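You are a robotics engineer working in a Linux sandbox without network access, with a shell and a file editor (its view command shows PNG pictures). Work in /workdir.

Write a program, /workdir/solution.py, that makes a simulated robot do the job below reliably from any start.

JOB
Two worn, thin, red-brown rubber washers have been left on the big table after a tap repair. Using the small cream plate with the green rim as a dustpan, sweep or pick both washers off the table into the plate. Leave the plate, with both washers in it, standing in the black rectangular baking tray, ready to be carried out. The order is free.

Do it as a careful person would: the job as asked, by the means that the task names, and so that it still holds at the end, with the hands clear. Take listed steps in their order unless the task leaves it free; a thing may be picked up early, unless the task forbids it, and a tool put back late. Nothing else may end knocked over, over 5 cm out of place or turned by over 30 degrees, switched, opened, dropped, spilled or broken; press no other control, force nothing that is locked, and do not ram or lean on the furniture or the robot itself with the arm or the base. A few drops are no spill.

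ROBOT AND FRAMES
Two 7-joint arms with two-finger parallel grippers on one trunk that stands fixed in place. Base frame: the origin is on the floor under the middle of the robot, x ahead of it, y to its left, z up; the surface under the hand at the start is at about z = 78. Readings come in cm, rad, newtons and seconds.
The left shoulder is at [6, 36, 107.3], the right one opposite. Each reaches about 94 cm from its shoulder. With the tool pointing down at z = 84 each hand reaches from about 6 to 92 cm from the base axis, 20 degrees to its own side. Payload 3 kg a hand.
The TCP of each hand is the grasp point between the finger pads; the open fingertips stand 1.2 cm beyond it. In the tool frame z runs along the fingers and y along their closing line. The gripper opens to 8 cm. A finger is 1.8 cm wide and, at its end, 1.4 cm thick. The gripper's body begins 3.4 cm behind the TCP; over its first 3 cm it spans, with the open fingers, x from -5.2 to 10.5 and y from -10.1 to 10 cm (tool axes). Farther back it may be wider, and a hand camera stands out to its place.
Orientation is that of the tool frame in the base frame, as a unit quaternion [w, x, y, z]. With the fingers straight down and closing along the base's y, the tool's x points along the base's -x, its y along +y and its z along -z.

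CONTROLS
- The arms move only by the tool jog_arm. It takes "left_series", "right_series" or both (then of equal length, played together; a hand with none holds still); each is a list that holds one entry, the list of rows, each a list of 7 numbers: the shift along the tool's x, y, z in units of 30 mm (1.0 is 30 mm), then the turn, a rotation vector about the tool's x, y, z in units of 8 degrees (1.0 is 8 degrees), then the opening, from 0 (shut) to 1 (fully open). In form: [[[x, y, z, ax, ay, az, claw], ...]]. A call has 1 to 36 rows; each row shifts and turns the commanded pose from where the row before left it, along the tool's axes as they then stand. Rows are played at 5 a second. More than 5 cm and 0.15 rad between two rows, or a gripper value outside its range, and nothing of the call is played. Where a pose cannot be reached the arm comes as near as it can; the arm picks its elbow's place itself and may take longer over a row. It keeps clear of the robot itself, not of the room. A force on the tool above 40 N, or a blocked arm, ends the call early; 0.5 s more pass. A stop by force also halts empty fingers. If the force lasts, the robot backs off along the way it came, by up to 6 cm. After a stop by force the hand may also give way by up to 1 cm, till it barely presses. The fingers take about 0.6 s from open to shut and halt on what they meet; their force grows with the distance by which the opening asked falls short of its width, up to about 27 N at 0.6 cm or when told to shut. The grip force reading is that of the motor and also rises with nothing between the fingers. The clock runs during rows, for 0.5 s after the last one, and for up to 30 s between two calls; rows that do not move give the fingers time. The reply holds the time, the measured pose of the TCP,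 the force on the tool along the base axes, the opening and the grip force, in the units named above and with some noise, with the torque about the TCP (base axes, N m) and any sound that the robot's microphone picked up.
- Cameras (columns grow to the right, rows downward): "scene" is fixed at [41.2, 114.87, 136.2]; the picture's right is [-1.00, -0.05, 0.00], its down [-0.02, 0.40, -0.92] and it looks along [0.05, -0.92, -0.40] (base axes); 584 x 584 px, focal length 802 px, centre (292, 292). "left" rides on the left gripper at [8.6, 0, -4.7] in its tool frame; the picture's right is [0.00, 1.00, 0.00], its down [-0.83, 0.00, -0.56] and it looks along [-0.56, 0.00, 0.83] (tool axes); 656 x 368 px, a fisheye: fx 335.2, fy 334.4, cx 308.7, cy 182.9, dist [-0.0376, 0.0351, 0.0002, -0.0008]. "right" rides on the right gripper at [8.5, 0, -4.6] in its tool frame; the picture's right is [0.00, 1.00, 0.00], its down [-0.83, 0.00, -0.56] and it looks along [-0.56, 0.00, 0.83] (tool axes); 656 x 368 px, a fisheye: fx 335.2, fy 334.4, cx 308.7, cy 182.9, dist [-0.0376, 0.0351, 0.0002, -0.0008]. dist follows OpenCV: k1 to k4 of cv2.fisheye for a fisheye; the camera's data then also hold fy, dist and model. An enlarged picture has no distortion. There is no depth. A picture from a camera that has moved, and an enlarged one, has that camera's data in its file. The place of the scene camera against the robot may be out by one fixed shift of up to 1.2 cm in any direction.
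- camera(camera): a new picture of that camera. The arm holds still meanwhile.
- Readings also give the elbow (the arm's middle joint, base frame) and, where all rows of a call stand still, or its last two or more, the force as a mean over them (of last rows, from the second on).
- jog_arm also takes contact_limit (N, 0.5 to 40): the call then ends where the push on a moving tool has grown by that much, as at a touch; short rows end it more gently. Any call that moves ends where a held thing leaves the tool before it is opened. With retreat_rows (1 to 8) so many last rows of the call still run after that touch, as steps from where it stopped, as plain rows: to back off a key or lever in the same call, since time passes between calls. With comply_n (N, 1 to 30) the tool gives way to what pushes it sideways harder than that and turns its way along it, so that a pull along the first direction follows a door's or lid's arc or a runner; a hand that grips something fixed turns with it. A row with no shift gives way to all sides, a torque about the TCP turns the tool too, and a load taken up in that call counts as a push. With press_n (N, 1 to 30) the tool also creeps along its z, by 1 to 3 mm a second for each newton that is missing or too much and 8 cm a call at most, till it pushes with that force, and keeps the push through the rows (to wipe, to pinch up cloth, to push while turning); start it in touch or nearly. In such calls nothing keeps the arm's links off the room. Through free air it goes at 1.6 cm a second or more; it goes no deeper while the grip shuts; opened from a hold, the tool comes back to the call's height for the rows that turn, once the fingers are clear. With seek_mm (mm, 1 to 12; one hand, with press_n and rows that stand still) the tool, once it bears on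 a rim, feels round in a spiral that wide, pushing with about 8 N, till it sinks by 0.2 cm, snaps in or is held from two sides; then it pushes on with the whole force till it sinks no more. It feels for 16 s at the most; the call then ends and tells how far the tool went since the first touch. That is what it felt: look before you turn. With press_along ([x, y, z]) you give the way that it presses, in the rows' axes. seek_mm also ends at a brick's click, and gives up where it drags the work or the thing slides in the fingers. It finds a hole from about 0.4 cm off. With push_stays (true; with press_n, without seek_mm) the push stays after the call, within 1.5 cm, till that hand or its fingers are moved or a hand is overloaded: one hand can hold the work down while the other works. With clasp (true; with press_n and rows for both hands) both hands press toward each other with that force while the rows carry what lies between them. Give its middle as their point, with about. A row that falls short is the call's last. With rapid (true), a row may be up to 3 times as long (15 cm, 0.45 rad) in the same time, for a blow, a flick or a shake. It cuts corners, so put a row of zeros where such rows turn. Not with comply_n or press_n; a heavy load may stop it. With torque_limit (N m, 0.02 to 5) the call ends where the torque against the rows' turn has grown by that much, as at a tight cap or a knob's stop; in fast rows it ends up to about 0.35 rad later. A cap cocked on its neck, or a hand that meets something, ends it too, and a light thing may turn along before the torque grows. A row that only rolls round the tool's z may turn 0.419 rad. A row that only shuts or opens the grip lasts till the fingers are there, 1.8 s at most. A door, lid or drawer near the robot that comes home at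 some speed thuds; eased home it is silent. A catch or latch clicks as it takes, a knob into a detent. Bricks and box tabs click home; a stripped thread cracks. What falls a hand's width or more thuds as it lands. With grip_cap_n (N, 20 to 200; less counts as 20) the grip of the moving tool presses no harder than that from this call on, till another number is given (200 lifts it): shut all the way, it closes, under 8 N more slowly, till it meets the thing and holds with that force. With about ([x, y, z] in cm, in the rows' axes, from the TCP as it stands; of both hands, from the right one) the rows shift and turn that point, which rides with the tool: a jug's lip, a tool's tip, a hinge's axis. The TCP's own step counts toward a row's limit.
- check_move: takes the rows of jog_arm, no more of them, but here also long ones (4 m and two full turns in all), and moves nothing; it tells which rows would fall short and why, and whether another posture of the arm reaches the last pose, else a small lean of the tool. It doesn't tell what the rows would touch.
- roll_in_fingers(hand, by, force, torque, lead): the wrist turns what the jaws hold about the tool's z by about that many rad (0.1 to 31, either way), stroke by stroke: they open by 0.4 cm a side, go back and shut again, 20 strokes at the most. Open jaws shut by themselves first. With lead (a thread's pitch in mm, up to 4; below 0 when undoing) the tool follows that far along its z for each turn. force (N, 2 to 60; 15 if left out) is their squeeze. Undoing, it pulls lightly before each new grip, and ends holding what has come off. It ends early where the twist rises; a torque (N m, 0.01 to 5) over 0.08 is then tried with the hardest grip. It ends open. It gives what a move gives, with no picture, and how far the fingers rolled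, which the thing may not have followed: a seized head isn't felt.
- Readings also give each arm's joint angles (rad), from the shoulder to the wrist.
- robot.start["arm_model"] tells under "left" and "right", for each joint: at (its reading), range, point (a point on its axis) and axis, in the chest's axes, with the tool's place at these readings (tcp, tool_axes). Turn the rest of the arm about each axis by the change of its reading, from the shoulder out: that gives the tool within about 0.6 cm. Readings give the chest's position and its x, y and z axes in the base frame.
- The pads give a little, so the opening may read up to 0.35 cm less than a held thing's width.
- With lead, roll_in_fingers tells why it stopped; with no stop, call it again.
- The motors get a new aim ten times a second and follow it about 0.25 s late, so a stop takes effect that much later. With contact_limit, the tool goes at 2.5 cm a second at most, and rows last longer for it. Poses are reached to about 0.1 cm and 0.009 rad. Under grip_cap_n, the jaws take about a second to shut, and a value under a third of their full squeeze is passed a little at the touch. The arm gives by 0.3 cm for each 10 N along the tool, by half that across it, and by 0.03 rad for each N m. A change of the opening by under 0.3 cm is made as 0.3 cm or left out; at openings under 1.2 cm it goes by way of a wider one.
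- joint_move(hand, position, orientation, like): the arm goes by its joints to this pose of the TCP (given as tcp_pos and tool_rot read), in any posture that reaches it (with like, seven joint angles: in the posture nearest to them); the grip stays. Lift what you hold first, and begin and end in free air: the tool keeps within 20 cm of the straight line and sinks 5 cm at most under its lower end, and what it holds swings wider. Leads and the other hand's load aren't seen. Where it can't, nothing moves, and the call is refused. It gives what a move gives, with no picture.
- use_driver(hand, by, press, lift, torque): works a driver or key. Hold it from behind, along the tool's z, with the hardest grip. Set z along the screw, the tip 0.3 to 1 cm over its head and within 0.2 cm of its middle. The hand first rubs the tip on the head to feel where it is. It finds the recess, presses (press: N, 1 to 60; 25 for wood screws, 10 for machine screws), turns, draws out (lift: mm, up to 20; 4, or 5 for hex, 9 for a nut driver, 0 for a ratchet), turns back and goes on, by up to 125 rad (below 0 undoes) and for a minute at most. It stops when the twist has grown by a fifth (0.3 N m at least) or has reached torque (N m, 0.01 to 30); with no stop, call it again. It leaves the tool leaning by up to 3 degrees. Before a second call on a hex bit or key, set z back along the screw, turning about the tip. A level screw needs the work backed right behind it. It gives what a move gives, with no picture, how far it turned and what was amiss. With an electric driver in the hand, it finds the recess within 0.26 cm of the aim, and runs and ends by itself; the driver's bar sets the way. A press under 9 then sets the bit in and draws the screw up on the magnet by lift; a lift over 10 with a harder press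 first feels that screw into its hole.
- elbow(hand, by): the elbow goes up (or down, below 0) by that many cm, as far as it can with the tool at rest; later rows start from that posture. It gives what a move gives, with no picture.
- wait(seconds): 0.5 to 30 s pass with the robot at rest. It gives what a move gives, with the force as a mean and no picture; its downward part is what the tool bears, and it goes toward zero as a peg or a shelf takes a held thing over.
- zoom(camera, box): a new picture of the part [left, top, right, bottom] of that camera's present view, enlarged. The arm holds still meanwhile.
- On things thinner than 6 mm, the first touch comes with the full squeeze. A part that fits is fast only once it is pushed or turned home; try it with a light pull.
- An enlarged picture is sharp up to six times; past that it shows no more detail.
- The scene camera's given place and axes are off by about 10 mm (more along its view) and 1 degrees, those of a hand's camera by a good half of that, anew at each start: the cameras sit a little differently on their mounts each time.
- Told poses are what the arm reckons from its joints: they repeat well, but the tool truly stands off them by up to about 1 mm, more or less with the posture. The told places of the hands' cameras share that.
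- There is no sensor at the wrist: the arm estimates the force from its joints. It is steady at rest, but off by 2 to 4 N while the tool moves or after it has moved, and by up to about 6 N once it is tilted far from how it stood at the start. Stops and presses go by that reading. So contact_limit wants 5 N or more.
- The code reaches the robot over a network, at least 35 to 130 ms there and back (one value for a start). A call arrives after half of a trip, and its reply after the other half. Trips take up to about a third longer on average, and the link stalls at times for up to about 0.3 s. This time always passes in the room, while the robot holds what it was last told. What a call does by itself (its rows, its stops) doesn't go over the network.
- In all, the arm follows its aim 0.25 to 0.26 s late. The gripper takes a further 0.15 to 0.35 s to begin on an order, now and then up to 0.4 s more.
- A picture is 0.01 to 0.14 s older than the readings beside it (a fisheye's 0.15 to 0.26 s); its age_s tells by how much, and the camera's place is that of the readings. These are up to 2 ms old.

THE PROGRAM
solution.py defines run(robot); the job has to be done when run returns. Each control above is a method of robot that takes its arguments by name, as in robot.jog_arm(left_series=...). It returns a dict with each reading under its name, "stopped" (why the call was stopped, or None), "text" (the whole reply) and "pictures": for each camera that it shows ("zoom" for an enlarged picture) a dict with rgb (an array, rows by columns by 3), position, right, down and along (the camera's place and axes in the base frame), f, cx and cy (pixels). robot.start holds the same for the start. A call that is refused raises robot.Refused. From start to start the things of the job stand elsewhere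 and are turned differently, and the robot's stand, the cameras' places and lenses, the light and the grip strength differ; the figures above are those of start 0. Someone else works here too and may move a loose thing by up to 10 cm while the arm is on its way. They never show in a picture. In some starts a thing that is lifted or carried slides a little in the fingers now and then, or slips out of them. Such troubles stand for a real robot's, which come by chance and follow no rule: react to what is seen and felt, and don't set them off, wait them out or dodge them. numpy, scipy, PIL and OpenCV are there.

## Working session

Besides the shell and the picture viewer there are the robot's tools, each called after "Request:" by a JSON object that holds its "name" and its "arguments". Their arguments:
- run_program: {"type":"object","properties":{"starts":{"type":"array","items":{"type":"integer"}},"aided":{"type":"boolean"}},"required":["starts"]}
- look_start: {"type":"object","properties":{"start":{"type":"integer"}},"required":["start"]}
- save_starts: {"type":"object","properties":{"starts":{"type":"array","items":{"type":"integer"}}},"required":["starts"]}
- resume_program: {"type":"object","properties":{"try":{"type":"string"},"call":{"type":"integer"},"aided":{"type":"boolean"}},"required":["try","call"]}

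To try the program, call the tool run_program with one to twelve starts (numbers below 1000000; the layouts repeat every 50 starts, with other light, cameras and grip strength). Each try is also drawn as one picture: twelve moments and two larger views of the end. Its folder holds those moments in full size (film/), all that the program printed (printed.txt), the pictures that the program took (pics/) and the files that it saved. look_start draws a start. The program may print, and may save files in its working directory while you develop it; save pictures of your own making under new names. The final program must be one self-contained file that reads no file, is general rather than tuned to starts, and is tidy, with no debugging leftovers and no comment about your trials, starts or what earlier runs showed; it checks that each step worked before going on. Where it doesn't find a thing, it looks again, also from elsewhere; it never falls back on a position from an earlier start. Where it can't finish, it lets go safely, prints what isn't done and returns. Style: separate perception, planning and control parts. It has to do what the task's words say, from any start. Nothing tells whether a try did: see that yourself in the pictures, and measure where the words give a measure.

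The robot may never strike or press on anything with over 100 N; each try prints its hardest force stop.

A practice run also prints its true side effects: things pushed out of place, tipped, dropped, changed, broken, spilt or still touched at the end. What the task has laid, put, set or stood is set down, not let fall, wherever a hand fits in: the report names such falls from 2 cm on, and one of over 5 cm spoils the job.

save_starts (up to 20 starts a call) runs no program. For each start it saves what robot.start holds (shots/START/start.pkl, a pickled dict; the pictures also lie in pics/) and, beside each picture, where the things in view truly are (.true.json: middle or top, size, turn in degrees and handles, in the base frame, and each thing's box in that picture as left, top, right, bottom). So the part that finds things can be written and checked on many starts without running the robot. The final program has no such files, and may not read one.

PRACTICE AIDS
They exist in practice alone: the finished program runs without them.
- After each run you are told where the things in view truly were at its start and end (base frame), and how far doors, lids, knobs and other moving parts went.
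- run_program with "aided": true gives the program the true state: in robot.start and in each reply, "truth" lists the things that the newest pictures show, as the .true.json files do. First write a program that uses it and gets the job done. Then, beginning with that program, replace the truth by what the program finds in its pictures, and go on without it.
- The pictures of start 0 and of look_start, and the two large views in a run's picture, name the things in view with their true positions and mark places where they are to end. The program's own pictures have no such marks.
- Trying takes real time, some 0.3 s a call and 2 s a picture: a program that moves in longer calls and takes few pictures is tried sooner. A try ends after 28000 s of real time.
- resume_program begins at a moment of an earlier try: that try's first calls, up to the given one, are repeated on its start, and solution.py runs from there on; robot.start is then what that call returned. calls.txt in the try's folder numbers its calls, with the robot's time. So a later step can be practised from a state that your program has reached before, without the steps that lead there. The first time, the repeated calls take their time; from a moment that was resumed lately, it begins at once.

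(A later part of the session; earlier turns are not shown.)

Request:
{"name": "run_program", "arguments": {"starts": [200,201,202,203,204,205,206,207,208,209,210,211], "aided": false}}

```text
start 200: the program ran to its end; ended at 265 s after 170 calls; force stops 0; side effects: none; picture: runs/041_start200/film.png
truly, at the start (base frame, cm): tap washer middle [57.6, 4.8, 78.1], turned -25.0 degrees; small plate middle [37.0, -21.6, 79.2], turned -133.0 degrees; tap washer middle [63.8, -14.4, 78.1], turned 45.0 degrees; baking tray middle [73.0, 16.0, 79.2], turned -53.0 degrees; empty carboy middle [72.4, -40.0, 103.0], turned 103.0 degrees; cork middle [65.7, -9.1, 79.2], turned 45.0 degrees; glass stopper middle [86.0, -32.5, 84.7], turned 45.0 degrees; disc player plug middle [85.2, 42.1, 81.2], turned 45.0 degrees
truly, at the end (base frame, cm): tap washer middle [71.5, 11.7, 79.0], turned -7.0 degrees; small plate middle [72.7, 16.2, 79.6], turned -117.0 degrees; tap washer middle [69.0, 13.3, 79.0], turned 101.0 degrees; baking tray middle [73.0, 16.0, 79.2], turned -53.0 degrees; cork middle [65.7, -9.1, 79.2], turned 45.0 degrees; disc player plug middle [85.2, 42.1, 81.2], turned 45.0 degrees; disc player cord middle [94.0, 50.9, 89.5]
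Done: the plate stands in the tray with both washers in it.

start 201: the program ran to its end; ended at 266 s after 170 calls; force stops 0; side effects: none; picture: runs/041_start201/film.png
truly, at the start (base frame, cm): tap washer middle [67.8, 3.9, 78.1], turned -120.0 degrees; small plate middle [48.9, -21.7, 79.2], turned 176.0 degrees; tap washer middle [54.5, -2.6, 78.1], turned -39.0 degrees; baking tray middle [81.1, 13.6, 79.2], turned 136.0 degrees; cork middle [72.8, -9.1, 79.2], turned 45.0 degrees; empty carboy middle [79.5, -40.0, 103.0], turned 103.0 degrees
truly, at the end (base frame, cm): tap washer middle [82.8, 11.8, 79.0], turned 53.0 degrees; small plate middle [81.5, 13.4, 79.6], turned -101.0 degrees; tap washer middle [84.0, 16.1, 79.0], turned 36.0 degrees; baking tray middle [81.1, 13.6, 79.2], turned 136.0 degrees; cork middle [72.8, -9.1, 79.2], turned 45.0 degrees; disc player plug middle [92.3, 42.1, 81.2], turned 45.0 degrees
Done: the plate stands in the tray with both washers in it.

start 202: the program ran to its end; ended at 263 s after 166 calls; force stops 0; side effects: none; picture: runs/041_start202/film.png
truly, at the start (base frame, cm): tap washer middle [62.2, 8.6, 78.1], turned -32.0 degrees; small plate middle [52.2, -19.8, 79.2], turned -54.0 degrees; tap washer middle [47.0, 2.7, 78.1], turned 149.0 degrees; baking tray middle [82.4, 15.8, 79.2], turned 126.0 degrees; cork middle [69.2, -12.7, 79.2], turned 45.0 degrees; empty carboy middle [76.0, -43.5, 103.0], turned 103.0 degrees; glass stopper middle [89.5, -36.1, 84.7], turned 45.0 degrees; disc player plug middle [88.7, 38.5, 81.2], turned 45.0 degrees; toy drone middle [97.8, -30.6, 79.5], turned 49.0 degrees
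truly, at the end (base frame, cm): tap washer middle [83.9, 17.8, 79.0], turned -75.0 degrees; small plate middle [82.5, 16.2, 79.6], turned -75.0 degrees; tap washer middle [84.0, 14.4, 79.0], turned 120.0 degrees; baking tray middle [82.4, 15.8, 79.2], turned 126.0 degrees; disc player plug middle [88.7, 38.5, 81.2], turned 45.0 degrees; cork middle [69.2, -12.7, 79.2], turned 45.0 degrees; disc player cord middle [97.5, 47.3, 89.5]; wrapped sweet middle [109.9, -1.7, 80.8], turned -147.0 degrees
Done: the plate stands in the tray with both washers in it.

start 203: the program ran to its end; ended at 287 s after 170 calls; force stops 0; side effects: none; picture: runs/041_start203/film.png
truly, at the start (base frame, cm): tap washer middle [59.1, 3.5, 78.1], turned -56.0 degrees; small plate middle [37.5, -18.9, 79.2], turned -28.0 degrees; tap washer middle [47.2, 13.4, 78.1], turned -137.0 degrees; baking tray middle [81.2, 12.6, 79.2], turned -122.0 degrees; empty carboy middle [72.4, -40.0, 103.0], turned 103.0 degrees; cork middle [65.7, -9.1, 79.2], turned 45.0 degrees; carboy cap middle [72.8, -41.7, 127.0], turned 45.0 degrees; glass stopper middle [86.0, -32.5, 84.7], turned 45.0 degrees; disc player plug middle [85.2, 42.1, 81.2], turned 45.0 degrees
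truly, at the end (base frame, cm): tap washer middle [79.9, 7.9, 79.0], turned -66.0 degrees; small plate middle [80.7, 12.4, 79.6], turned 2.0 degrees; tap washer middle [82.9, 8.3, 79.0], turned -142.0 degrees; baking tray middle [81.2, 12.6, 79.2], turned -122.0 degrees; cork middle [65.7, -9.1, 79.2], turned 45.0 degrees; disc player plug middle [85.2, 42.1, 81.2], turned 45.0 degrees; wrapped sweet middle [102.3, -4.7, 80.8], turned -97.0 degrees; wrapped sweet middle [106.3, 1.8, 80.8], turned -147.0 degrees; wrapped sweet middle [103.9, -1.2, 79.2], turned -122.0 degrees; wrapped sweet middle [106.4, -3.1, 82.4], turned -143.0 degrees; wrapped sweet middle [107.0, -2.7, 80.8], turned -125.0 degrees; disc player cord middle [94.0, 50.9, 89.5]; wrapped sweet middle [103.1, -8.5, 79.2], turned -73.0 degrees; wrapped sweet middle [107.4, -2.1, 79.2], turned -134.0 degrees; wrapped sweet middle [110.1, 2.7, 79.2], turned -172.0 degrees
Done: the plate stands in the tray with both washers in it.

start 204: the program ran to its end; ended at 267 s after 170 calls; force stops 0; side effects: none; picture: runs/041_start204/film.png
truly, at the start (base frame, cm): tap washer middle [59.2, 8.3, 78.1], turned -107.0 degrees; small plate middle [35.3, -12.9, 79.2], turned 138.0 degrees; tap washer middle [57.1, 3.2, 78.1], turned 49.0 degrees; baking tray middle [80.3, 18.0, 79.2], turned -41.0 degrees; cork middle [65.7, -9.1, 79.2], turned 45.0 degrees; empty carboy middle [72.4, -40.0, 103.0], turned 103.0 degrees; glass stopper middle [86.0, -32.5, 84.7], turned 45.0 degrees; toy drone middle [94.3, -27.1, 79.5], turned 49.0 degrees; disc player plug middle [85.2, 42.1, 81.2], turned 45.0 degrees; wrapped sweet middle [102.3, -4.7, 80.8], turned -97.0 degrees
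truly, at the end (base frame, cm): tap washer middle [77.2, 15.3, 79.0], turned -54.0 degrees; small plate middle [79.9, 17.9, 79.6], turned 174.0 degrees; tap washer middle [80.5, 14.5, 79.0], turned 57.0 degrees; baking tray middle [80.3, 18.0, 79.2], turned -41.0 degrees; disc player plug middle [85.2, 42.1, 81.2], turned 45.0 degrees; cork middle [65.7, -9.1, 79.2], turned 45.0 degrees; disc player cord middle [94.0, 50.9, 89.5]; wrapped sweet middle [106.3, 1.8, 80.8], turned -147.0 degrees; wrapped sweet middle [102.3, -4.7, 80.8], turned -97.0 degrees; wrapped sweet middle [103.9, -1.2, 79.2], turned -122.0 degrees; wrapped sweet middle [106.4, -3.1, 82.4], turned -143.0 degrees
Done: the plate stands in the tray with both washers in it.

start 205: the program ran to its end; ended at 261 s after 167 calls; force stops 0; side effects: none; picture: runs/041_start205/film.png
truly, at the start (base frame, cm): tap washer middle [60.5, 2.7, 78.1], turned -141.0 degrees; small plate middle [39.9, -14.9, 79.2], turned 172.0 degrees; tap washer middle [45.7, 2.0, 78.1], turned 126.0 degrees; baking tray middle [84.1, 9.2, 79.2], turned -139.0 degrees; empty carboy middle [72.4, -40.0, 103.0], turned 103.0 degrees; cork middle [65.7, -9.1, 79.2], turned 45.0 degrees; glass stopper middle [86.0, -32.5, 84.7], turned 45.0 degrees; disc player plug middle [85.2, 42.1, 81.2], turned 45.0 degrees
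truly, at the end (base frame, cm): tap washer middle [86.6, 12.3, 79.0], turned -121.0 degrees; small plate middle [84.2, 9.4, 79.6], turned -173.0 degrees; tap washer middle [86.6, 8.4, 79.0], turned 126.0 degrees; baking tray middle [84.1, 9.2, 79.2], turned -139.0 degrees; cork middle [65.7, -9.1, 79.2], turned 45.0 degrees; wrapped sweet middle [102.3, -4.7, 80.8], turned -97.0 degrees; disc player plug middle [85.2, 42.1, 81.2], turned 45.0 degrees; wrapped sweet middle [106.3, 1.8, 80.8], turned -147.0 degrees; wrapped sweet middle [103.9, -1.2, 79.2], turned -122.0 degrees; wrapped sweet middle [106.4, -3.1, 82.4], turned -143.0 degrees; wrapped sweet middle [107.0, -2.7, 80.8], turned -125.0 degrees; wrapped sweet middle [103.1, -8.5, 79.2], turned -73.0 degrees; wrapped sweet middle [107.4, -2.1, 79.2], turned -134.0 degrees; wrapped sweet middle [110.1, 2.7, 79.2], turned -172.0 degrees; wrapped sweet middle [104.8, -11.9, 80.8], turned -43.0 degrees; wrapped sweet middle [111.0, -5.7, 82.4], turned -129.0 degrees
Done: the plate stands in the tray with both washers in it.

start 206: the program ran to its end; ended at 251 s after 164 calls; force stops 0; side effects: none; picture: runs/041_start206/film.png
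truly, at the start (base frame, cm): tap washer middle [66.5, -3.8, 78.1], turned -124.0 degrees; small plate middle [44.3, -10.3, 79.2], turned -41.0 degrees; tap washer middle [58.8, 1.7, 78.1], turned -40.0 degrees; baking tray middle [84.1, 14.6, 79.2], turned -45.0 degrees; empty carboy middle [72.4, -40.0, 103.0], turned 103.0 degrees; cork middle [65.7, -9.1, 79.2], turned 45.0 degrees; glass stopper middle [86.0, -32.5, 84.7], turned 45.0 degrees; disc player plug middle [85.2, 42.1, 81.2], turned 45.0 degrees; toy drone middle [94.3, -27.1, 79.5], turned 49.0 degrees; disc player cord middle [94.0, 50.9, 89.5]
truly, at the end (base frame, cm): tap washer middle [85.8, 14.0, 79.0], turned -124.0 degrees; small plate middle [84.1, 14.8, 79.6], turned -44.0 degrees; tap washer middle [85.0, 16.8, 79.0], turned -59.0 degrees; baking tray middle [84.1, 14.6, 79.2], turned -45.0 degrees; disc player plug middle [85.2, 42.1, 81.2], turned 45.0 degrees; cork middle [65.7, -9.1, 79.2], turned 45.0 degrees; wrapped sweet middle [106.3, 1.8, 80.8], turned -147.0 degrees; wrapped sweet middle [102.3, -4.7, 80.8], turned -97.0 degrees; wrapped sweet middle [103.9, -1.2, 79.2], turned -122.0 degrees; wrapped sweet middle [106.4, -3.1, 82.4], turned -143.0 degrees; disc player cord middle [94.0, 50.9, 89.5]; wrapped sweet middle [107.0, -2.6, 80.8], turned -125.0 degrees; wrapped sweet middle [107.4, -2.1, 79.2], turned -134.0 degrees; wrapped sweet middle [110.1, 2.7, 79.2], turned -172.0 degrees; wrapped sweet middle [103.1, -8.4, 79.2], turned -73.0 degrees; wrapped sweet middle [113.9, 2.7, 80.8], turned 162.0 degrees
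Done: the plate stands in the tray with both washers in it.

start 207: the program ran to its end; ended at 278 s after 174 calls; force stops 0; side effects: none; picture: runs/041_start207/film.png
truly, at the start (base frame, cm): tap washer middle [60.6, 3.9, 78.1], turned 57.0 degrees; small plate middle [38.6, -21.6, 79.2], turned -83.0 degrees; tap washer middle [57.9, -7.6, 78.1], turned -93.0 degrees; baking tray middle [78.1, 17.7, 79.2], turned 142.0 degrees; empty carboy middle [72.4, -40.0, 103.0], turned 103.0 degrees; cork middle [65.7, -9.1, 79.2], turned 45.0 degrees; glass stopper middle [86.0, -32.5, 84.7], turned 45.0 degrees; carboy cap middle [72.8, -41.7, 127.0], turned 45.0 degrees; disc player plug middle [85.2, 42.1, 81.2], turned 45.0 degrees
truly, at the end (base frame, cm): tap washer middle [79.1, 12.8, 79.0], turned 61.0 degrees; small plate middle [78.3, 17.4, 79.6], turned -62.0 degrees; tap washer middle [76.3, 13.2, 79.0], turned 166.0 degrees; baking tray middle [78.1, 17.7, 79.2], turned 142.0 degrees; disc player plug middle [85.2, 42.1, 81.2], turned 45.0 degrees; cork middle [65.7, -9.1, 79.2], turned 45.0 degrees; disc player cord middle [94.0, 50.9, 89.5]; wrapped sweet middle [106.3, 1.8, 80.8], turned -147.0 degrees; wrapped sweet middle [102.3, -4.7, 80.8], turned -97.0 degrees
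Done: the plate stands in the tray with both washers in it.

start 208: the program ran to its end; ended at 270 s after 167 calls; force stops 0; side effects: none; picture: runs/041_start208/film.png
truly, at the start (base frame, cm): tap washer middle [61.7, -1.2, 78.1], turned 116.0 degrees; small plate middle [45.2, -30.9, 79.2], turned -139.0 degrees; tap washer middle [53.0, -20.2, 78.1], turned -37.0 degrees; baking tray middle [78.7, 9.4, 79.2], turned 121.0 degrees; empty carboy middle [72.4, -47.0, 103.0], turned 103.0 degrees; cork middle [65.7, -16.2, 79.2], turned 45.0 degrees; glass stopper middle [86.0, -39.6, 84.7], turned 45.0 degrees
truly, at the end (base frame, cm): tap washer middle [83.7, 10.0, 79.0], turned 76.0 degrees; small plate middle [79.7, 7.7, 79.6], turned -143.0 degrees; tap washer middle [83.9, 5.7, 79.0], turned -31.0 degrees; baking tray middle [78.7, 9.4, 79.2], turned 121.0 degrees; disc player plug middle [85.2, 35.0, 81.2], turned 45.0 degrees; cork middle [65.7, -16.2, 79.2], turned 45.0 degrees; disc player cord middle [94.0, 43.8, 89.5]; wrapped sweet middle [102.3, -11.8, 80.8], turned -97.0 degrees; wrapped sweet middle [106.3, -5.3, 80.8], turned -147.0 degrees; wrapped sweet middle [103.9, -8.3, 79.2], turned -122.0 degrees; wrapped sweet middle [106.4, -10.2, 82.4], turned -143.0 degrees
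Done: the plate stands in the tray with both washers in it.

start 209: the program ran to its end; ended at 322 s after 198 calls; force stops 0; side effects: none; picture: runs/041_start209/film.png
truly, at the start (base frame, cm): tap washer middle [62.6, 1.0, 78.1], turned -89.0 degrees; small plate middle [41.4, -10.8, 79.2], turned -125.0 degrees; tap washer middle [57.5, 1.9, 78.1], turned 172.0 degrees; baking tray middle [71.9, 21.4, 79.2], turned 143.0 degrees; empty carboy middle [72.4, -40.0, 103.0], turned 103.0 degrees; cork middle [65.7, -9.1, 79.2], turned 45.0 degrees; glass stopper middle [86.0, -32.5, 84.7], turned 45.0 degrees; disc player plug middle [85.2, 42.1, 81.2], turned 45.0 degrees; toy drone middle [94.3, -27.1, 79.5], turned 49.0 degrees
truly, at the end (base frame, cm): tap washer middle [69.2, 20.0, 79.0], turned -17.0 degrees; small plate middle [71.7, 21.2, 79.6], turned -92.0 degrees; tap washer middle [72.5, 19.1, 79.0], turned 174.0 degrees; baking tray middle [71.9, 21.4, 79.2], turned 143.0 degrees; disc player plug middle [85.2, 42.1, 81.2], turned 45.0 degrees; cork middle [65.7, -9.1, 79.2], turned 45.0 degrees; disc player cord middle [94.0, 50.9, 89.5]
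Setback: the plate has slid in the fingers.
Done: the plate stands in the tray with both washers in it.

start 210: the program ran to its end; ended at 279 s after 170 calls; force stops 0; side effects: none; picture: runs/041_start210/film.png
truly, at the start (base frame, cm): tap washer middle [56.0, 12.2, 78.1], turned -90.0 degrees; small plate middle [57.1, -25.8, 79.2], turned 163.0 degrees; tap washer middle [45.0, -1.1, 78.1], turned -54.0 degrees; baking tray middle [63.5, 28.3, 79.2], turned 0.0 degrees; cork middle [67.9, 5.0, 79.2], turned 90.0 degrees; disc player plug middle [45.5, 55.0, 81.2], turned 90.0 degrees; empty carboy middle [94.5, -12.0, 103.0], turned 148.0 degrees; disc player cord middle [45.5, 67.5, 89.5]
truly, at the end (base frame, cm): tap washer middle [62.4, 31.1, 79.0], turned -1.0 degrees; small plate middle [63.3, 28.7, 79.6], turned -163.0 degrees; tap washer middle [65.5, 32.8, 79.0], turned -14.0 degrees; baking tray middle [63.5, 28.3, 79.2], turned 0.0 degrees; disc player plug middle [45.5, 55.0, 81.2], turned 90.0 degrees; cork middle [67.9, 5.0, 79.2], turned 90.0 degrees; wrapped sweet middle [90.6, 34.0, 80.8], turned -52.0 degrees; wrapped sweet middle [88.9, 41.5, 80.8], turned -102.0 degrees; wrapped sweet middle [89.3, 37.7, 79.2], turned -77.0 degrees; disc player cord middle [45.5, 67.5, 89.5]; wrapped sweet middle [92.4, 38.1, 82.4], turned -98.0 degrees; wrapped sweet middle [92.5, 38.8, 80.8], turned -80.0 degrees; wrapped sweet middle [92.4, 39.5, 79.2], turned -89.0 degrees; wrapped sweet middle [93.8, 32.0, 79.2], turned -28.0 degrees; wrapped sweet middle [90.9, 44.8, 79.2], turned -127.0 degrees
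Done: the plate stands in the tray with both washers in it.

start 211: the program ran to its end; ended at 257 s after 164 calls; force stops 0; side effects: none; picture: runs/041_start211/film.png
truly, at the start (base frame, cm): tap washer middle [56.9, 8.1, 78.1], turned 5.0 degrees; small plate middle [39.0, -10.2, 79.2], turned -170.0 degrees; tap washer middle [46.2, 9.0, 78.1], turned -20.0 degrees; baking tray middle [80.6, 15.5, 79.2], turned 45.0 degrees; empty carboy middle [72.4, -40.0, 103.0], turned 103.0 degrees; cork middle [65.7, -9.1, 79.2], turned 45.0 degrees; glass stopper middle [86.0, -32.5, 84.7], turned 45.0 degrees; toy drone middle [94.3, -27.1, 79.5], turned 49.0 degrees
truly, at the end (base frame, cm): tap washer middle [82.4, 14.9, 79.0], turned 72.0 degrees; small plate middle [80.5, 16.0, 79.6], turned -168.0 degrees; tap washer middle [80.9, 18.1, 79.0], turned -36.0 degrees; baking tray middle [80.6, 15.5, 79.2], turned 45.0 degrees; disc player plug middle [85.2, 42.1, 81.2], turned 45.0 degrees; cork middle [65.7, -9.1, 79.2], turned 45.0 degrees; disc player cord middle [94.0, 50.9, 89.5]; wrapped sweet middle [102.3, -4.7, 80.8], turned -97.0 degrees; wrapped sweet middle [106.3, 1.8, 80.8], turned -147.0 degrees; wrapped sweet middle [103.9, -1.2, 79.2], turned -122.0 degrees; wrapped sweet middle [106.4, -3.1, 82.4], turned -143.0 degrees; wrapped sweet middle [107.0, -2.7, 80.8], turned -125.0 degrees
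Done: the plate stands in the tray with both washers in it.
```

```bash
cd /workdir && md5sum solution.py dev/final_candidate_2.py && ls runs | tail -13 && cat runs/041_start209/printed.txt
```

```text
981d669835cb03d68648cacccb962840  solution.py
981d669835cb03d68648cacccb962840  dev/final_candidate_2.py
040_start8
041_start200
041_start201
041_start202
041_start203
041_start204
041_start205
041_start206
041_start207
041_start208
041_start209
041_start210
041_start211
Setback: the plate has slid in the fingers.
Done: the plate stands in the tray with both washers in it.
```

View /workdir/runs/041_start209/film.png

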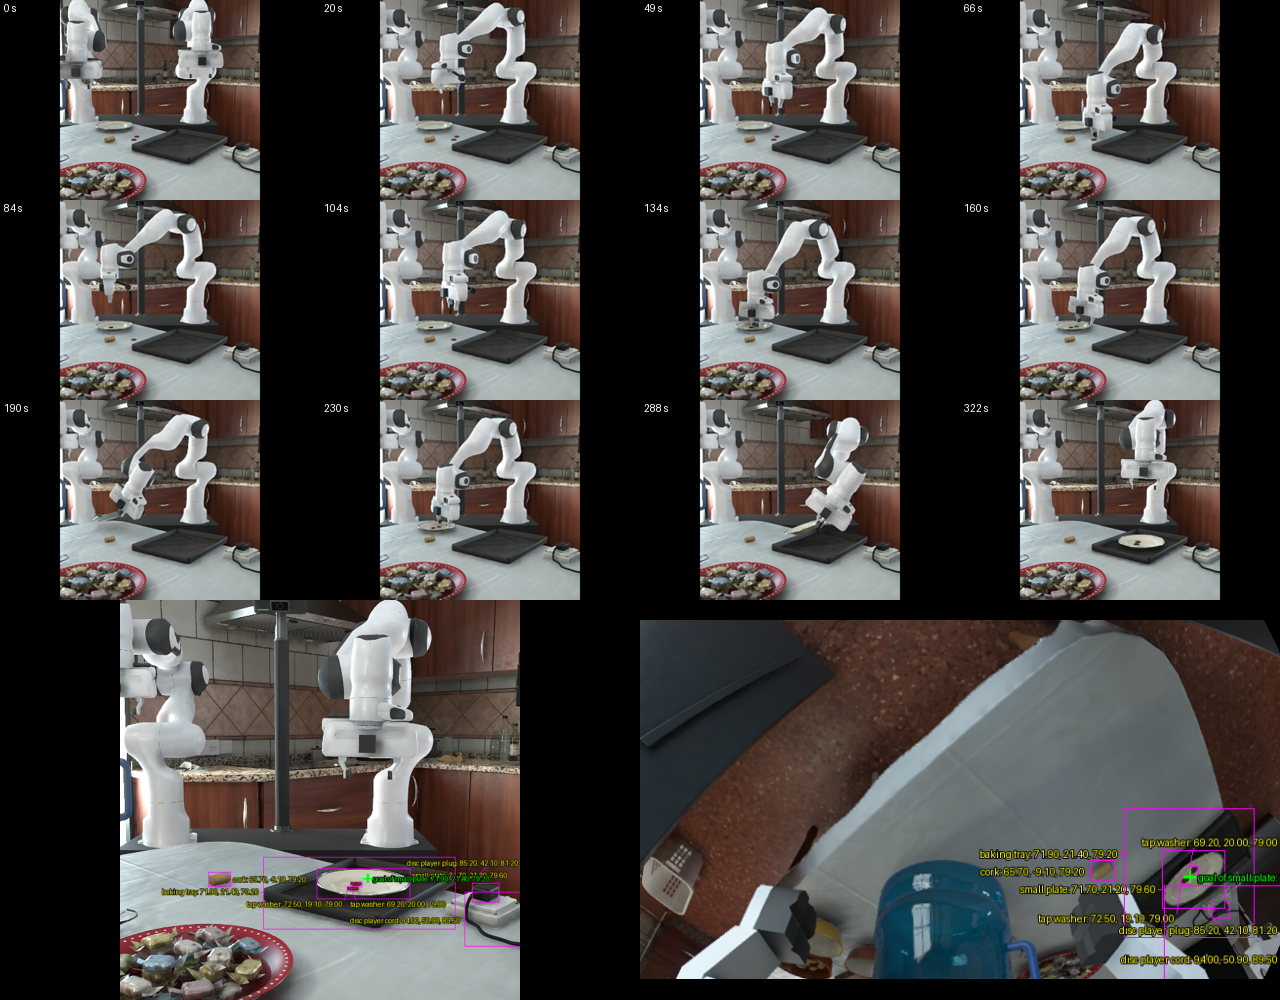

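Request:
{"name": "run_program", "arguments": {"starts": [212,213,214,215,216,217,218,219,220,221,222,223], "aided": false}}

```text
start 212: the program ran to its end; ended at 261 s after 165 calls; force stops 0; side effects: none; picture: runs/042_start212/film.png
truly, at the start (base frame, cm): tap washer middle [57.2, 7.6, 78.1], turned 173.0 degrees; small plate middle [38.5, -10.7, 79.2], turned 144.0 degrees; tap washer middle [58.4, -1.7, 78.1], turned -10.0 degrees; baking tray middle [78.6, 16.5, 79.2], turned 52.0 degrees; cork middle [65.7, -9.1, 79.2], turned 45.0 degrees; empty carboy middle [72.4, -40.0, 103.0], turned 103.0 degrees; disc player plug middle [85.2, 42.1, 81.2], turned 45.0 degrees; disc player cord middle [94.0, 50.9, 89.5]
truly, at the end (base frame, cm): tap washer middle [83.0, 17.0, 79.0], turned -113.0 degrees; small plate middle [78.4, 16.9, 79.6], turned 147.0 degrees; tap washer middle [81.7, 20.1, 79.0], turned -36.0 degrees; baking tray middle [78.6, 16.5, 79.2], turned 52.0 degrees; disc player plug middle [85.2, 42.1, 81.2], turned 45.0 degrees; cork middle [65.7, -9.1, 79.2], turned 45.0 degrees; disc player cord middle [94.0, 50.9, 89.5]; wrapped sweet middle [102.3, -4.7, 80.8], turned -97.0 degrees; wrapped sweet middle [106.3, 1.8, 80.8], turned -147.0 degrees; wrapped sweet middle [103.9, -1.2, 79.2], turned -122.0 degrees
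Done: the plate stands in the tray with both washers in it.

start 213: the program ran to its end; ended at 265 s after 170 calls; force stops 0; side effects: none; picture: runs/042_start213/film.png
truly, at the start (base frame, cm): tap washer middle [69.4, -4.4, 78.1], turned -31.0 degrees; small plate middle [36.2, -15.7, 79.2], turned 35.0 degrees; tap washer middle [55.2, 0.6, 78.1], turned 87.0 degrees; baking tray middle [77.9, 14.2, 79.2], turned 141.0 degrees; empty carboy middle [76.0, -43.5, 103.0], turned 103.0 degrees; cork middle [69.2, -12.7, 79.2], turned 45.0 degrees; glass stopper middle [89.5, -36.1, 84.7], turned 45.0 degrees; toy drone middle [97.8, -30.6, 79.5], turned 49.0 degrees
truly, at the end (base frame, cm): tap washer middle [75.2, 10.3, 79.0], turned 36.0 degrees; small plate middle [78.0, 14.0, 79.6], turned 72.0 degrees; tap washer middle [78.4, 9.3, 79.0], turned 97.0 degrees; baking tray middle [77.9, 14.2, 79.2], turned 141.0 degrees; disc player plug middle [88.8, 38.5, 81.2], turned 45.0 degrees; cork middle [69.2, -12.7, 79.2], turned 45.0 degrees; disc player cord middle [97.5, 47.3, 89.5]
Done: the plate stands in the tray with both washers in it.

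start 214: the program ran to its end; ended at 284 s after 173 calls; force stops 0; side effects: none; picture: runs/042_start214/film.png
truly, at the start (base frame, cm): tap washer middle [55.0, 7.5, 78.1], turned -12.0 degrees; small plate middle [35.8, -18.7, 79.2], turned 71.0 degrees; tap washer middle [45.7, 11.4, 78.1], turned -117.0 degrees; baking tray middle [82.0, 12.1, 79.2], turned 51.0 degrees; cork middle [65.7, -9.1, 79.2], turned 45.0 degrees; empty carboy middle [72.4, -40.0, 103.0], turned 103.0 degrees; carboy cap middle [72.8, -41.7, 127.0], turned 45.0 degrees; disc player plug middle [85.2, 42.1, 81.2], turned 45.0 degrees
truly, at the end (base frame, cm): tap washer middle [83.9, 7.8, 79.0], turned 13.0 degrees; small plate middle [81.8, 11.9, 79.6], turned 127.0 degrees; tap washer middle [80.4, 8.2, 79.0], turned -27.0 degrees; baking tray middle [82.0, 12.1, 79.2], turned 51.0 degrees; cork middle [65.7, -9.1, 79.2], turned 45.0 degrees; disc player plug middle [85.2, 42.1, 81.2], turned 45.0 degrees; wrapped sweet middle [102.3, -4.7, 80.8], turned -97.0 degrees; wrapped sweet middle [106.3, 1.8, 80.8], turned -147.0 degrees; wrapped sweet middle [103.9, -1.2, 79.2], turned -122.0 degrees; wrapped sweet middle [106.4, -3.1, 82.4], turned -143.0 degrees; wrapped sweet middle [107.0, -2.7, 80.8], turned -125.0 degrees; wrapped sweet middle [103.1, -8.5, 79.2], turned -73.0 degrees; wrapped sweet middle [107.4, -2.1, 79.2], turned -134.0 degrees; disc player cord middle [94.0, 50.9, 89.5]; wrapped sweet middle [110.1, 2.7, 79.2], turned -172.0 degrees; wrapped sweet middle [104.8, -11.9, 80.8], turned -43.0 degrees
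Done: the plate stands in the tray with both washers in it.

start 215: the program ran to its end; ended at 427 s after 244 calls; force stops 0; side effects: none; picture: runs/042_start215/film.png
truly, at the start (base frame, cm): tap washer middle [58.0, 5.8, 78.1], turned -83.0 degrees; small plate middle [38.2, -23.1, 79.2], turned 128.0 degrees; tap washer middle [48.2, 5.4, 78.1], turned -92.0 degrees; baking tray middle [77.0, 14.8, 79.2], turned 120.0 degrees; empty carboy middle [72.4, -40.0, 103.0], turned 103.0 degrees; cork middle [65.7, -9.1, 79.2], turned 45.0 degrees; glass stopper middle [86.0, -32.5, 84.7], turned 45.0 degrees; carboy cap middle [72.8, -41.7, 127.0], turned 45.0 degrees; toy drone middle [94.3, -27.1, 79.5], turned 49.0 degrees; disc player plug middle [85.2, 42.1, 81.2], turned 45.0 degrees
truly, at the end (base frame, cm): tap washer middle [76.1, 10.3, 79.0], turned -25.0 degrees; small plate middle [76.7, 14.8, 79.6], turned -177.0 degrees; tap washer middle [78.4, 10.5, 79.0], turned -63.0 degrees; baking tray middle [77.0, 14.8, 79.2], turned 120.0 degrees; cork middle [65.7, -9.1, 79.2], turned 45.0 degrees; disc player plug middle [85.2, 42.1, 81.2], turned 45.0 degrees; disc player cord middle [94.0, 50.9, 89.5]; wrapped sweet middle [102.3, -4.7, 80.8], turned -97.0 degrees; wrapped sweet middle [103.9, -1.2, 79.2], turned -122.0 degrees; wrapped sweet middle [106.3, 1.8, 80.8], turned -147.0 degrees
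Setback: the plate has slid in the fingers.
Setback: the plate has slid in the fingers.
Done: the plate stands in the tray with both washers in it.

start 216: the program ran to its end; ended at 277 s after 174 calls; force stops 0; side effects: none; picture: runs/042_start216/film.png
truly, at the start (base frame, cm): tap washer middle [57.8, 7.7, 78.1], turned -36.0 degrees; small plate middle [36.6, -26.0, 79.2], turned -31.0 degrees; tap washer middle [45.3, 2.3, 78.1], turned 117.0 degrees; baking tray middle [71.4, 18.8, 79.2], turned -44.0 degrees; empty carboy middle [72.4, -40.0, 103.0], turned 103.0 degrees; cork middle [65.7, -9.1, 79.2], turned 45.0 degrees; glass stopper middle [86.0, -32.5, 84.7], turned 45.0 degrees; disc player plug middle [85.2, 42.1, 81.2], turned 45.0 degrees; toy drone middle [94.3, -27.1, 79.5], turned 49.0 degrees
truly, at the end (base frame, cm): tap washer middle [72.5, 12.9, 79.0], turned 87.0 degrees; small plate middle [76.1, 15.8, 79.6], turned -13.0 degrees; tap washer middle [75.7, 11.9, 79.0], turned 106.0 degrees; baking tray middle [76.2, 16.0, 79.2], turned -44.0 degrees; disc player plug middle [85.2, 42.1, 81.2], turned 45.0 degrees; cork middle [65.7, -9.1, 79.2], turned 45.0 degrees; disc player cord middle [94.0, 50.9, 89.5]
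Done: the plate stands in the tray with both washers in it.

start 217: the program ran to its end; ended at 271 s after 167 calls; force stops 0; side effects: none; picture: runs/042_start217/film.png
truly, at the start (base frame, cm): tap washer middle [62.6, -7.2, 78.1], turned 104.0 degrees; small plate middle [40.1, -23.7, 79.2], turned 26.0 degrees; tap washer middle [46.5, -0.9, 78.1], turned 99.0 degrees; baking tray middle [80.7, 5.6, 79.2], turned -131.0 degrees; empty carboy middle [72.4, -47.0, 103.0], turned 103.0 degrees; cork middle [65.7, -16.2, 79.2], turned 45.0 degrees; glass stopper middle [86.0, -39.6, 84.7], turned 45.0 degrees
truly, at the end (base frame, cm): tap washer middle [83.9, 5.3, 79.0], turned 160.0 degrees; small plate middle [80.6, 6.1, 79.6], turned 28.0 degrees; tap washer middle [82.5, 8.5, 79.0], turned 85.0 degrees; baking tray middle [80.7, 5.6, 79.2], turned -131.0 degrees; cork middle [65.7, -16.2, 79.2], turned 45.0 degrees; disc player plug middle [85.2, 35.0, 81.2], turned 45.0 degrees; wrapped sweet middle [102.3, -11.8, 80.8], turned -97.0 degrees; wrapped sweet middle [106.3, -5.3, 80.8], turned -147.0 degrees; wrapped sweet middle [103.9, -8.3, 79.2], turned -122.0 degrees; wrapped sweet middle [106.4, -10.2, 82.4], turned -143.0 degrees; disc player cord middle [94.0, 43.8, 89.5]; wrapped sweet middle [107.0, -9.7, 80.8], turned -125.0 degrees; wrapped sweet middle [103.1, -15.5, 79.2], turned -73.0 degrees; wrapped sweet middle [107.4, -9.1, 79.2], turned -134.0 degrees; wrapped sweet middle [110.1, -4.4, 79.2], turned -172.0 degrees
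Done: the plate stands in the tray with both washers in it.

start 218: the program ran to its end; ended at 286 s after 173 calls; force stops 0; side effects: none; picture: runs/042_start218/film.png
truly, at the start (base frame, cm): tap washer middle [73.3, 4.7, 78.1], turned 86.0 degrees; small plate middle [45.9, -20.4, 79.2], turned 159.0 degrees; tap washer middle [62.4, 4.6, 78.1], turned 20.0 degrees; baking tray middle [79.7, 27.6, 79.2], turned -50.0 degrees; empty carboy middle [76.0, -36.4, 103.0], turned 103.0 degrees; cork middle [69.2, -5.6, 79.2], turned 45.0 degrees; disc player plug middle [88.7, 45.6, 81.2], turned 45.0 degrees; glass stopper middle [89.5, -29.0, 84.7], turned 45.0 degrees
truly, at the end (base frame, cm): tap washer middle [82.3, 30.7, 79.0], turned 128.0 degrees; small plate middle [79.5, 27.9, 79.6], turned -130.0 degrees; tap washer middle [78.8, 31.8, 79.0], turned 39.0 degrees; baking tray middle [79.7, 27.6, 79.2], turned -50.0 degrees; disc player plug middle [88.7, 45.6, 81.2], turned 45.0 degrees; disc player cord middle [97.5, 54.4, 89.5]; cork middle [69.2, -5.6, 79.2], turned 45.0 degrees; key ring with tags middle [38.5, -79.0, 135.8], turned to -0.0 degrees (shut -200.0, open 200.0)
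truly, parts that move: key ring with tags turns from -200 (shut) to 200 (open) degrees: -0 at the start, -0 to -0 on the way, -0 at the end
Done: the plate stands in the tray with both washers in it.

start 219: the program ran to its end; ended at 281 s after 174 calls; force stops 0; side effects: none; picture: runs/042_start219/film.png
truly, at the start (base frame, cm): tap washer middle [58.1, 8.6, 78.1], turned -2.0 degrees; small plate middle [41.4, -24.5, 79.2], turned 140.0 degrees; tap washer middle [59.3, -2.5, 78.1], turned 85.0 degrees; baking tray middle [73.8, 22.9, 79.2], turned 139.0 degrees; cork middle [65.7, -9.1, 79.2], turned 45.0 degrees; empty carboy middle [72.4, -40.0, 103.0], turned 103.0 degrees; glass stopper middle [86.0, -32.5, 84.7], turned 45.0 degrees; toy drone middle [94.3, -27.1, 79.5], turned 49.0 degrees
truly, at the end (base frame, cm): tap washer middle [73.9, 19.8, 79.0], turned -2.0 degrees; small plate middle [73.5, 22.9, 79.6], turned 168.0 degrees; tap washer middle [70.7, 20.8, 79.0], turned 146.0 degrees; baking tray middle [73.8, 22.9, 79.2], turned 139.0 degrees; disc player plug middle [85.2, 42.1, 81.2], turned 45.0 degrees; disc player cord middle [94.0, 50.9, 89.5]; cork middle [65.7, -9.1, 79.2], turned 45.0 degrees
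Done: the plate stands in the tray with both washers in it.

start 220: the program ran to its end; ended at 257 s after 164 calls; force stops 0; side effects: none; picture: runs/042_start220/film.png
truly, at the start (base frame, cm): tap washer middle [64.0, 2.5, 78.1], turned 97.0 degrees; small plate middle [43.6, -10.2, 79.2], turned 86.0 degrees; tap washer middle [57.3, -1.9, 78.1], turned 29.0 degrees; baking tray middle [74.7, 21.0, 79.2], turned -134.0 degrees; empty carboy middle [72.4, -40.0, 103.0], turned 103.0 degrees; cork middle [65.7, -9.1, 79.2], turned 45.0 degrees; glass stopper middle [86.0, -32.5, 84.7], turned 45.0 degrees; disc player plug middle [85.2, 42.1, 81.2], turned 45.0 degrees; toy drone middle [94.3, -27.1, 79.5], turned 49.0 degrees
truly, at the end (base frame, cm): tap washer middle [78.8, 22.1, 79.0], turned -166.0 degrees; small plate middle [74.7, 21.4, 79.6], turned 95.0 degrees; tap washer middle [76.5, 24.9, 79.0], turned 29.0 degrees; baking tray middle [74.7, 21.0, 79.2], turned -134.0 degrees; disc player plug middle [85.2, 42.1, 81.2], turned 45.0 degrees; cork middle [65.7, -9.1, 79.2], turned 45.0 degrees; disc player cord middle [94.0, 50.9, 89.5]
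Done: the plate stands in the tray with both washers in it.

start 221: the program ran to its end; ended at 284 s after 174 calls; force stops 1, the hardest at 40 N; side effects: none; picture: runs/042_start221/film.png
truly, at the start (base frame, cm): tap washer middle [34.5, 39.5, 78.1], turned -87.0 degrees; small plate middle [49.5, 5.9, 79.2], turned -94.0 degrees; tap washer middle [31.3, 23.9, 78.1], turned -66.0 degrees; baking tray middle [43.5, 58.5, 79.2], turned 10.0 degrees; cork middle [52.9, 35.0, 79.2], turned 90.0 degrees; empty carboy middle [79.5, 18.0, 103.0], turned 148.0 degrees
truly, at the end (base frame, cm): tap washer middle [39.3, 60.9, 79.0], turned 62.0 degrees; small plate middle [43.3, 58.5, 79.6], turned 69.0 degrees; tap washer middle [41.1, 56.9, 79.0], turned 50.0 degrees; baking tray middle [43.5, 58.5, 79.2], turned 10.0 degrees; cork middle [52.9, 35.0, 79.2], turned 90.0 degrees; disc player plug middle [30.5, 85.0, 81.2], turned 90.0 degrees; wrapped sweet middle [75.6, 64.0, 80.8], turned -52.0 degrees
Done: the plate stands in the tray with both washers in it.

start 222: the program ran to its end; ended at 258 s after 164 calls; force stops 0; side effects: none; picture: runs/042_start222/film.png
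truly, at the start (base frame, cm): tap washer middle [60.7, 14.3, 78.1], turned 70.0 degrees; small plate middle [44.8, -17.3, 79.2], turned 165.0 degrees; tap washer middle [60.3, -6.7, 78.1], turned -103.0 degrees; baking tray middle [82.1, 9.0, 79.2], turned 37.0 degrees; cork middle [65.7, -9.1, 79.2], turned 45.0 degrees; empty carboy middle [72.4, -40.0, 103.0], turned 103.0 degrees; glass stopper middle [86.0, -32.5, 84.7], turned 45.0 degrees; disc player plug middle [85.2, 42.1, 81.2], turned 45.0 degrees
truly, at the end (base frame, cm): tap washer middle [85.5, 12.6, 79.0], turned 41.0 degrees; small plate middle [82.1, 9.5, 79.6], turned 161.0 degrees; tap washer middle [85.5, 9.4, 79.0], turned -129.0 degrees; baking tray middle [82.1, 9.0, 79.2], turned 37.0 degrees; cork middle [65.7, -9.1, 79.2], turned 45.0 degrees; disc player plug middle [85.2, 42.1, 81.2], turned 45.0 degrees; wrapped sweet middle [102.3, -4.7, 80.8], turned -97.0 degrees; wrapped sweet middle [103.9, -1.2, 79.2], turned -122.0 degrees; wrapped sweet middle [106.3, 1.8, 80.8], turned -147.0 degrees; wrapped sweet middle [106.4, -3.1, 82.4], turned -143.0 degrees; wrapped sweet middle [107.0, -2.7, 80.8], turned -125.0 degrees; wrapped sweet middle [103.1, -8.5, 79.2], turned -73.0 degrees; wrapped sweet middle [107.4, -2.1, 79.2], turned -134.0 degrees; wrapped sweet middle [110.1, 2.7, 79.2], turned -172.0 degrees; wrapped sweet middle [104.8, -11.9, 80.8], turned -43.0 degrees; wrapped sweet middle [111.0, -5.7, 82.4], turned -129.0 degrees
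Done: the plate stands in the tray with both washers in it.

start 223: the program ran to its end; ended at 334 s after 208 calls; force stops 1, the hardest at 40 N; side effects: none; picture: runs/042_start223/film.png
truly, at the start (base frame, cm): tap washer middle [37.6, 39.6, 78.1], turned 90.0 degrees; small plate middle [45.0, 5.4, 79.2], turned -61.0 degrees; tap washer middle [37.0, 31.8, 78.1], turned 176.0 degrees; baking tray middle [38.2, 59.8, 79.2], turned -17.0 degrees; empty carboy middle [79.5, 18.0, 103.0], turned 148.0 degrees; cork middle [52.9, 35.0, 79.2], turned 90.0 degrees; glass stopper middle [83.8, 32.8, 84.7], turned 90.0 degrees
truly, at the end (base frame, cm): tap washer middle [35.5, 58.5, 79.0], turned 155.0 degrees; small plate middle [37.7, 59.8, 79.6], turned -49.0 degrees; tap washer middle [39.1, 58.5, 79.0], turned 156.0 degrees; baking tray middle [38.2, 59.8, 79.2], turned -17.0 degrees; disc player plug middle [30.5, 85.0, 81.2], turned 90.0 degrees; cork middle [52.9, 35.0, 79.2], turned 90.0 degrees; disc player cord middle [30.5, 97.4, 89.5]
Setback: stopped in row 1 (left hand): the force on the tool passed its limit at 40 N (the readings are from after the stop); the commanded pose is now the measured one.
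Done: the plate stands in the tray with both washers in it.
```

```bash
cd /workdir && md5sum solution.py && ls runs/042_start223 runs/042_start223/pics | head -70 | tr '\n' ' '; echo; sed -n 20,62p runs/042_start223/calls.txt | tr '\n' ';'; echo; grep -i -n "stop\|force" runs/042_start22[13]/calls.txt | head
```

```text
981d669835cb03d68648cacccb962840  solution.py
runs/042_start223: calls.txt film film.png pics printed.txt solution.py  runs/042_start223/pics: 000_left.json 000_left.png 000_right.json 000_right.png 000_scene.json 000_scene.png 006_left.json 006_left.png 009_left.json 009_left.png 013_left.json 013_left.png 017_left.json 017_left.png 021_left.json 021_left.png 025_left.json 025_left.png 028_left.json 028_left.png 032_left.json 032_left.png 042_left.json 042_left.png 047_left.json 047_left.png 061_left.json 061_left.png 076_left.json 076_left.png 080_left.json 080_left.png 088_left.json 088_left.png 092_left.json 092_left.png 106_left.json 106_left.png 109_left.json 109_left.png 113_left.json 113_left.png 121_left.json 121_left.png 128_left.json 128_left.png 141_left.json 141_left.png 154_left.json 154_left.png 158_left.json 158_left.png 165_left.json 165_left.png 180_left.json 180_left.png 184_left.json 184_left.png 187_left.json 187_left.png 190_left.json 
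20 38.9 s jog_arm;21 40.0 s wait;22 40.0 s camera;23 46.0 s jog_arm;24 47.1 s wait;25 47.2 s camera;26 49.3 s jog_arm;27 50.4 s wait;28 53.0 s jog_arm;29 55.1 s joint_move;30 56.3 s jog_arm;31 57.3 s jog_arm;32 58.4 s wait;33 58.5 s camera;34 61.0 s jog_arm;35 62.9 s elbow;36 64.0 s wait;37 64.1 s camera;38 65.0 s jog_arm;39 66.0 s wait;40 68.0 s jog_arm;41 69.1 s wait;42 71.9 s jog_arm;43 73.5 s jog_arm;44 74.6 s wait;45 76.0 s jog_arm;46 82.4 s jog_arm;47 83.5 s wait;48 83.6 s camera;49 84.7 s wait;50 86.5 s jog_arm;51 87.6 s wait;52 89.2 s jog_arm;53 90.4 s jog_arm;54 91.5 s wait;55 94.7 s jog_arm;56 96.3 s jog_arm;57 97.4 s wait;58 102.8 s jog_arm;59 103.8 s wait;60 103.9 s camera;61 108.7 s jog_arm;62 109.8 s wait;
```

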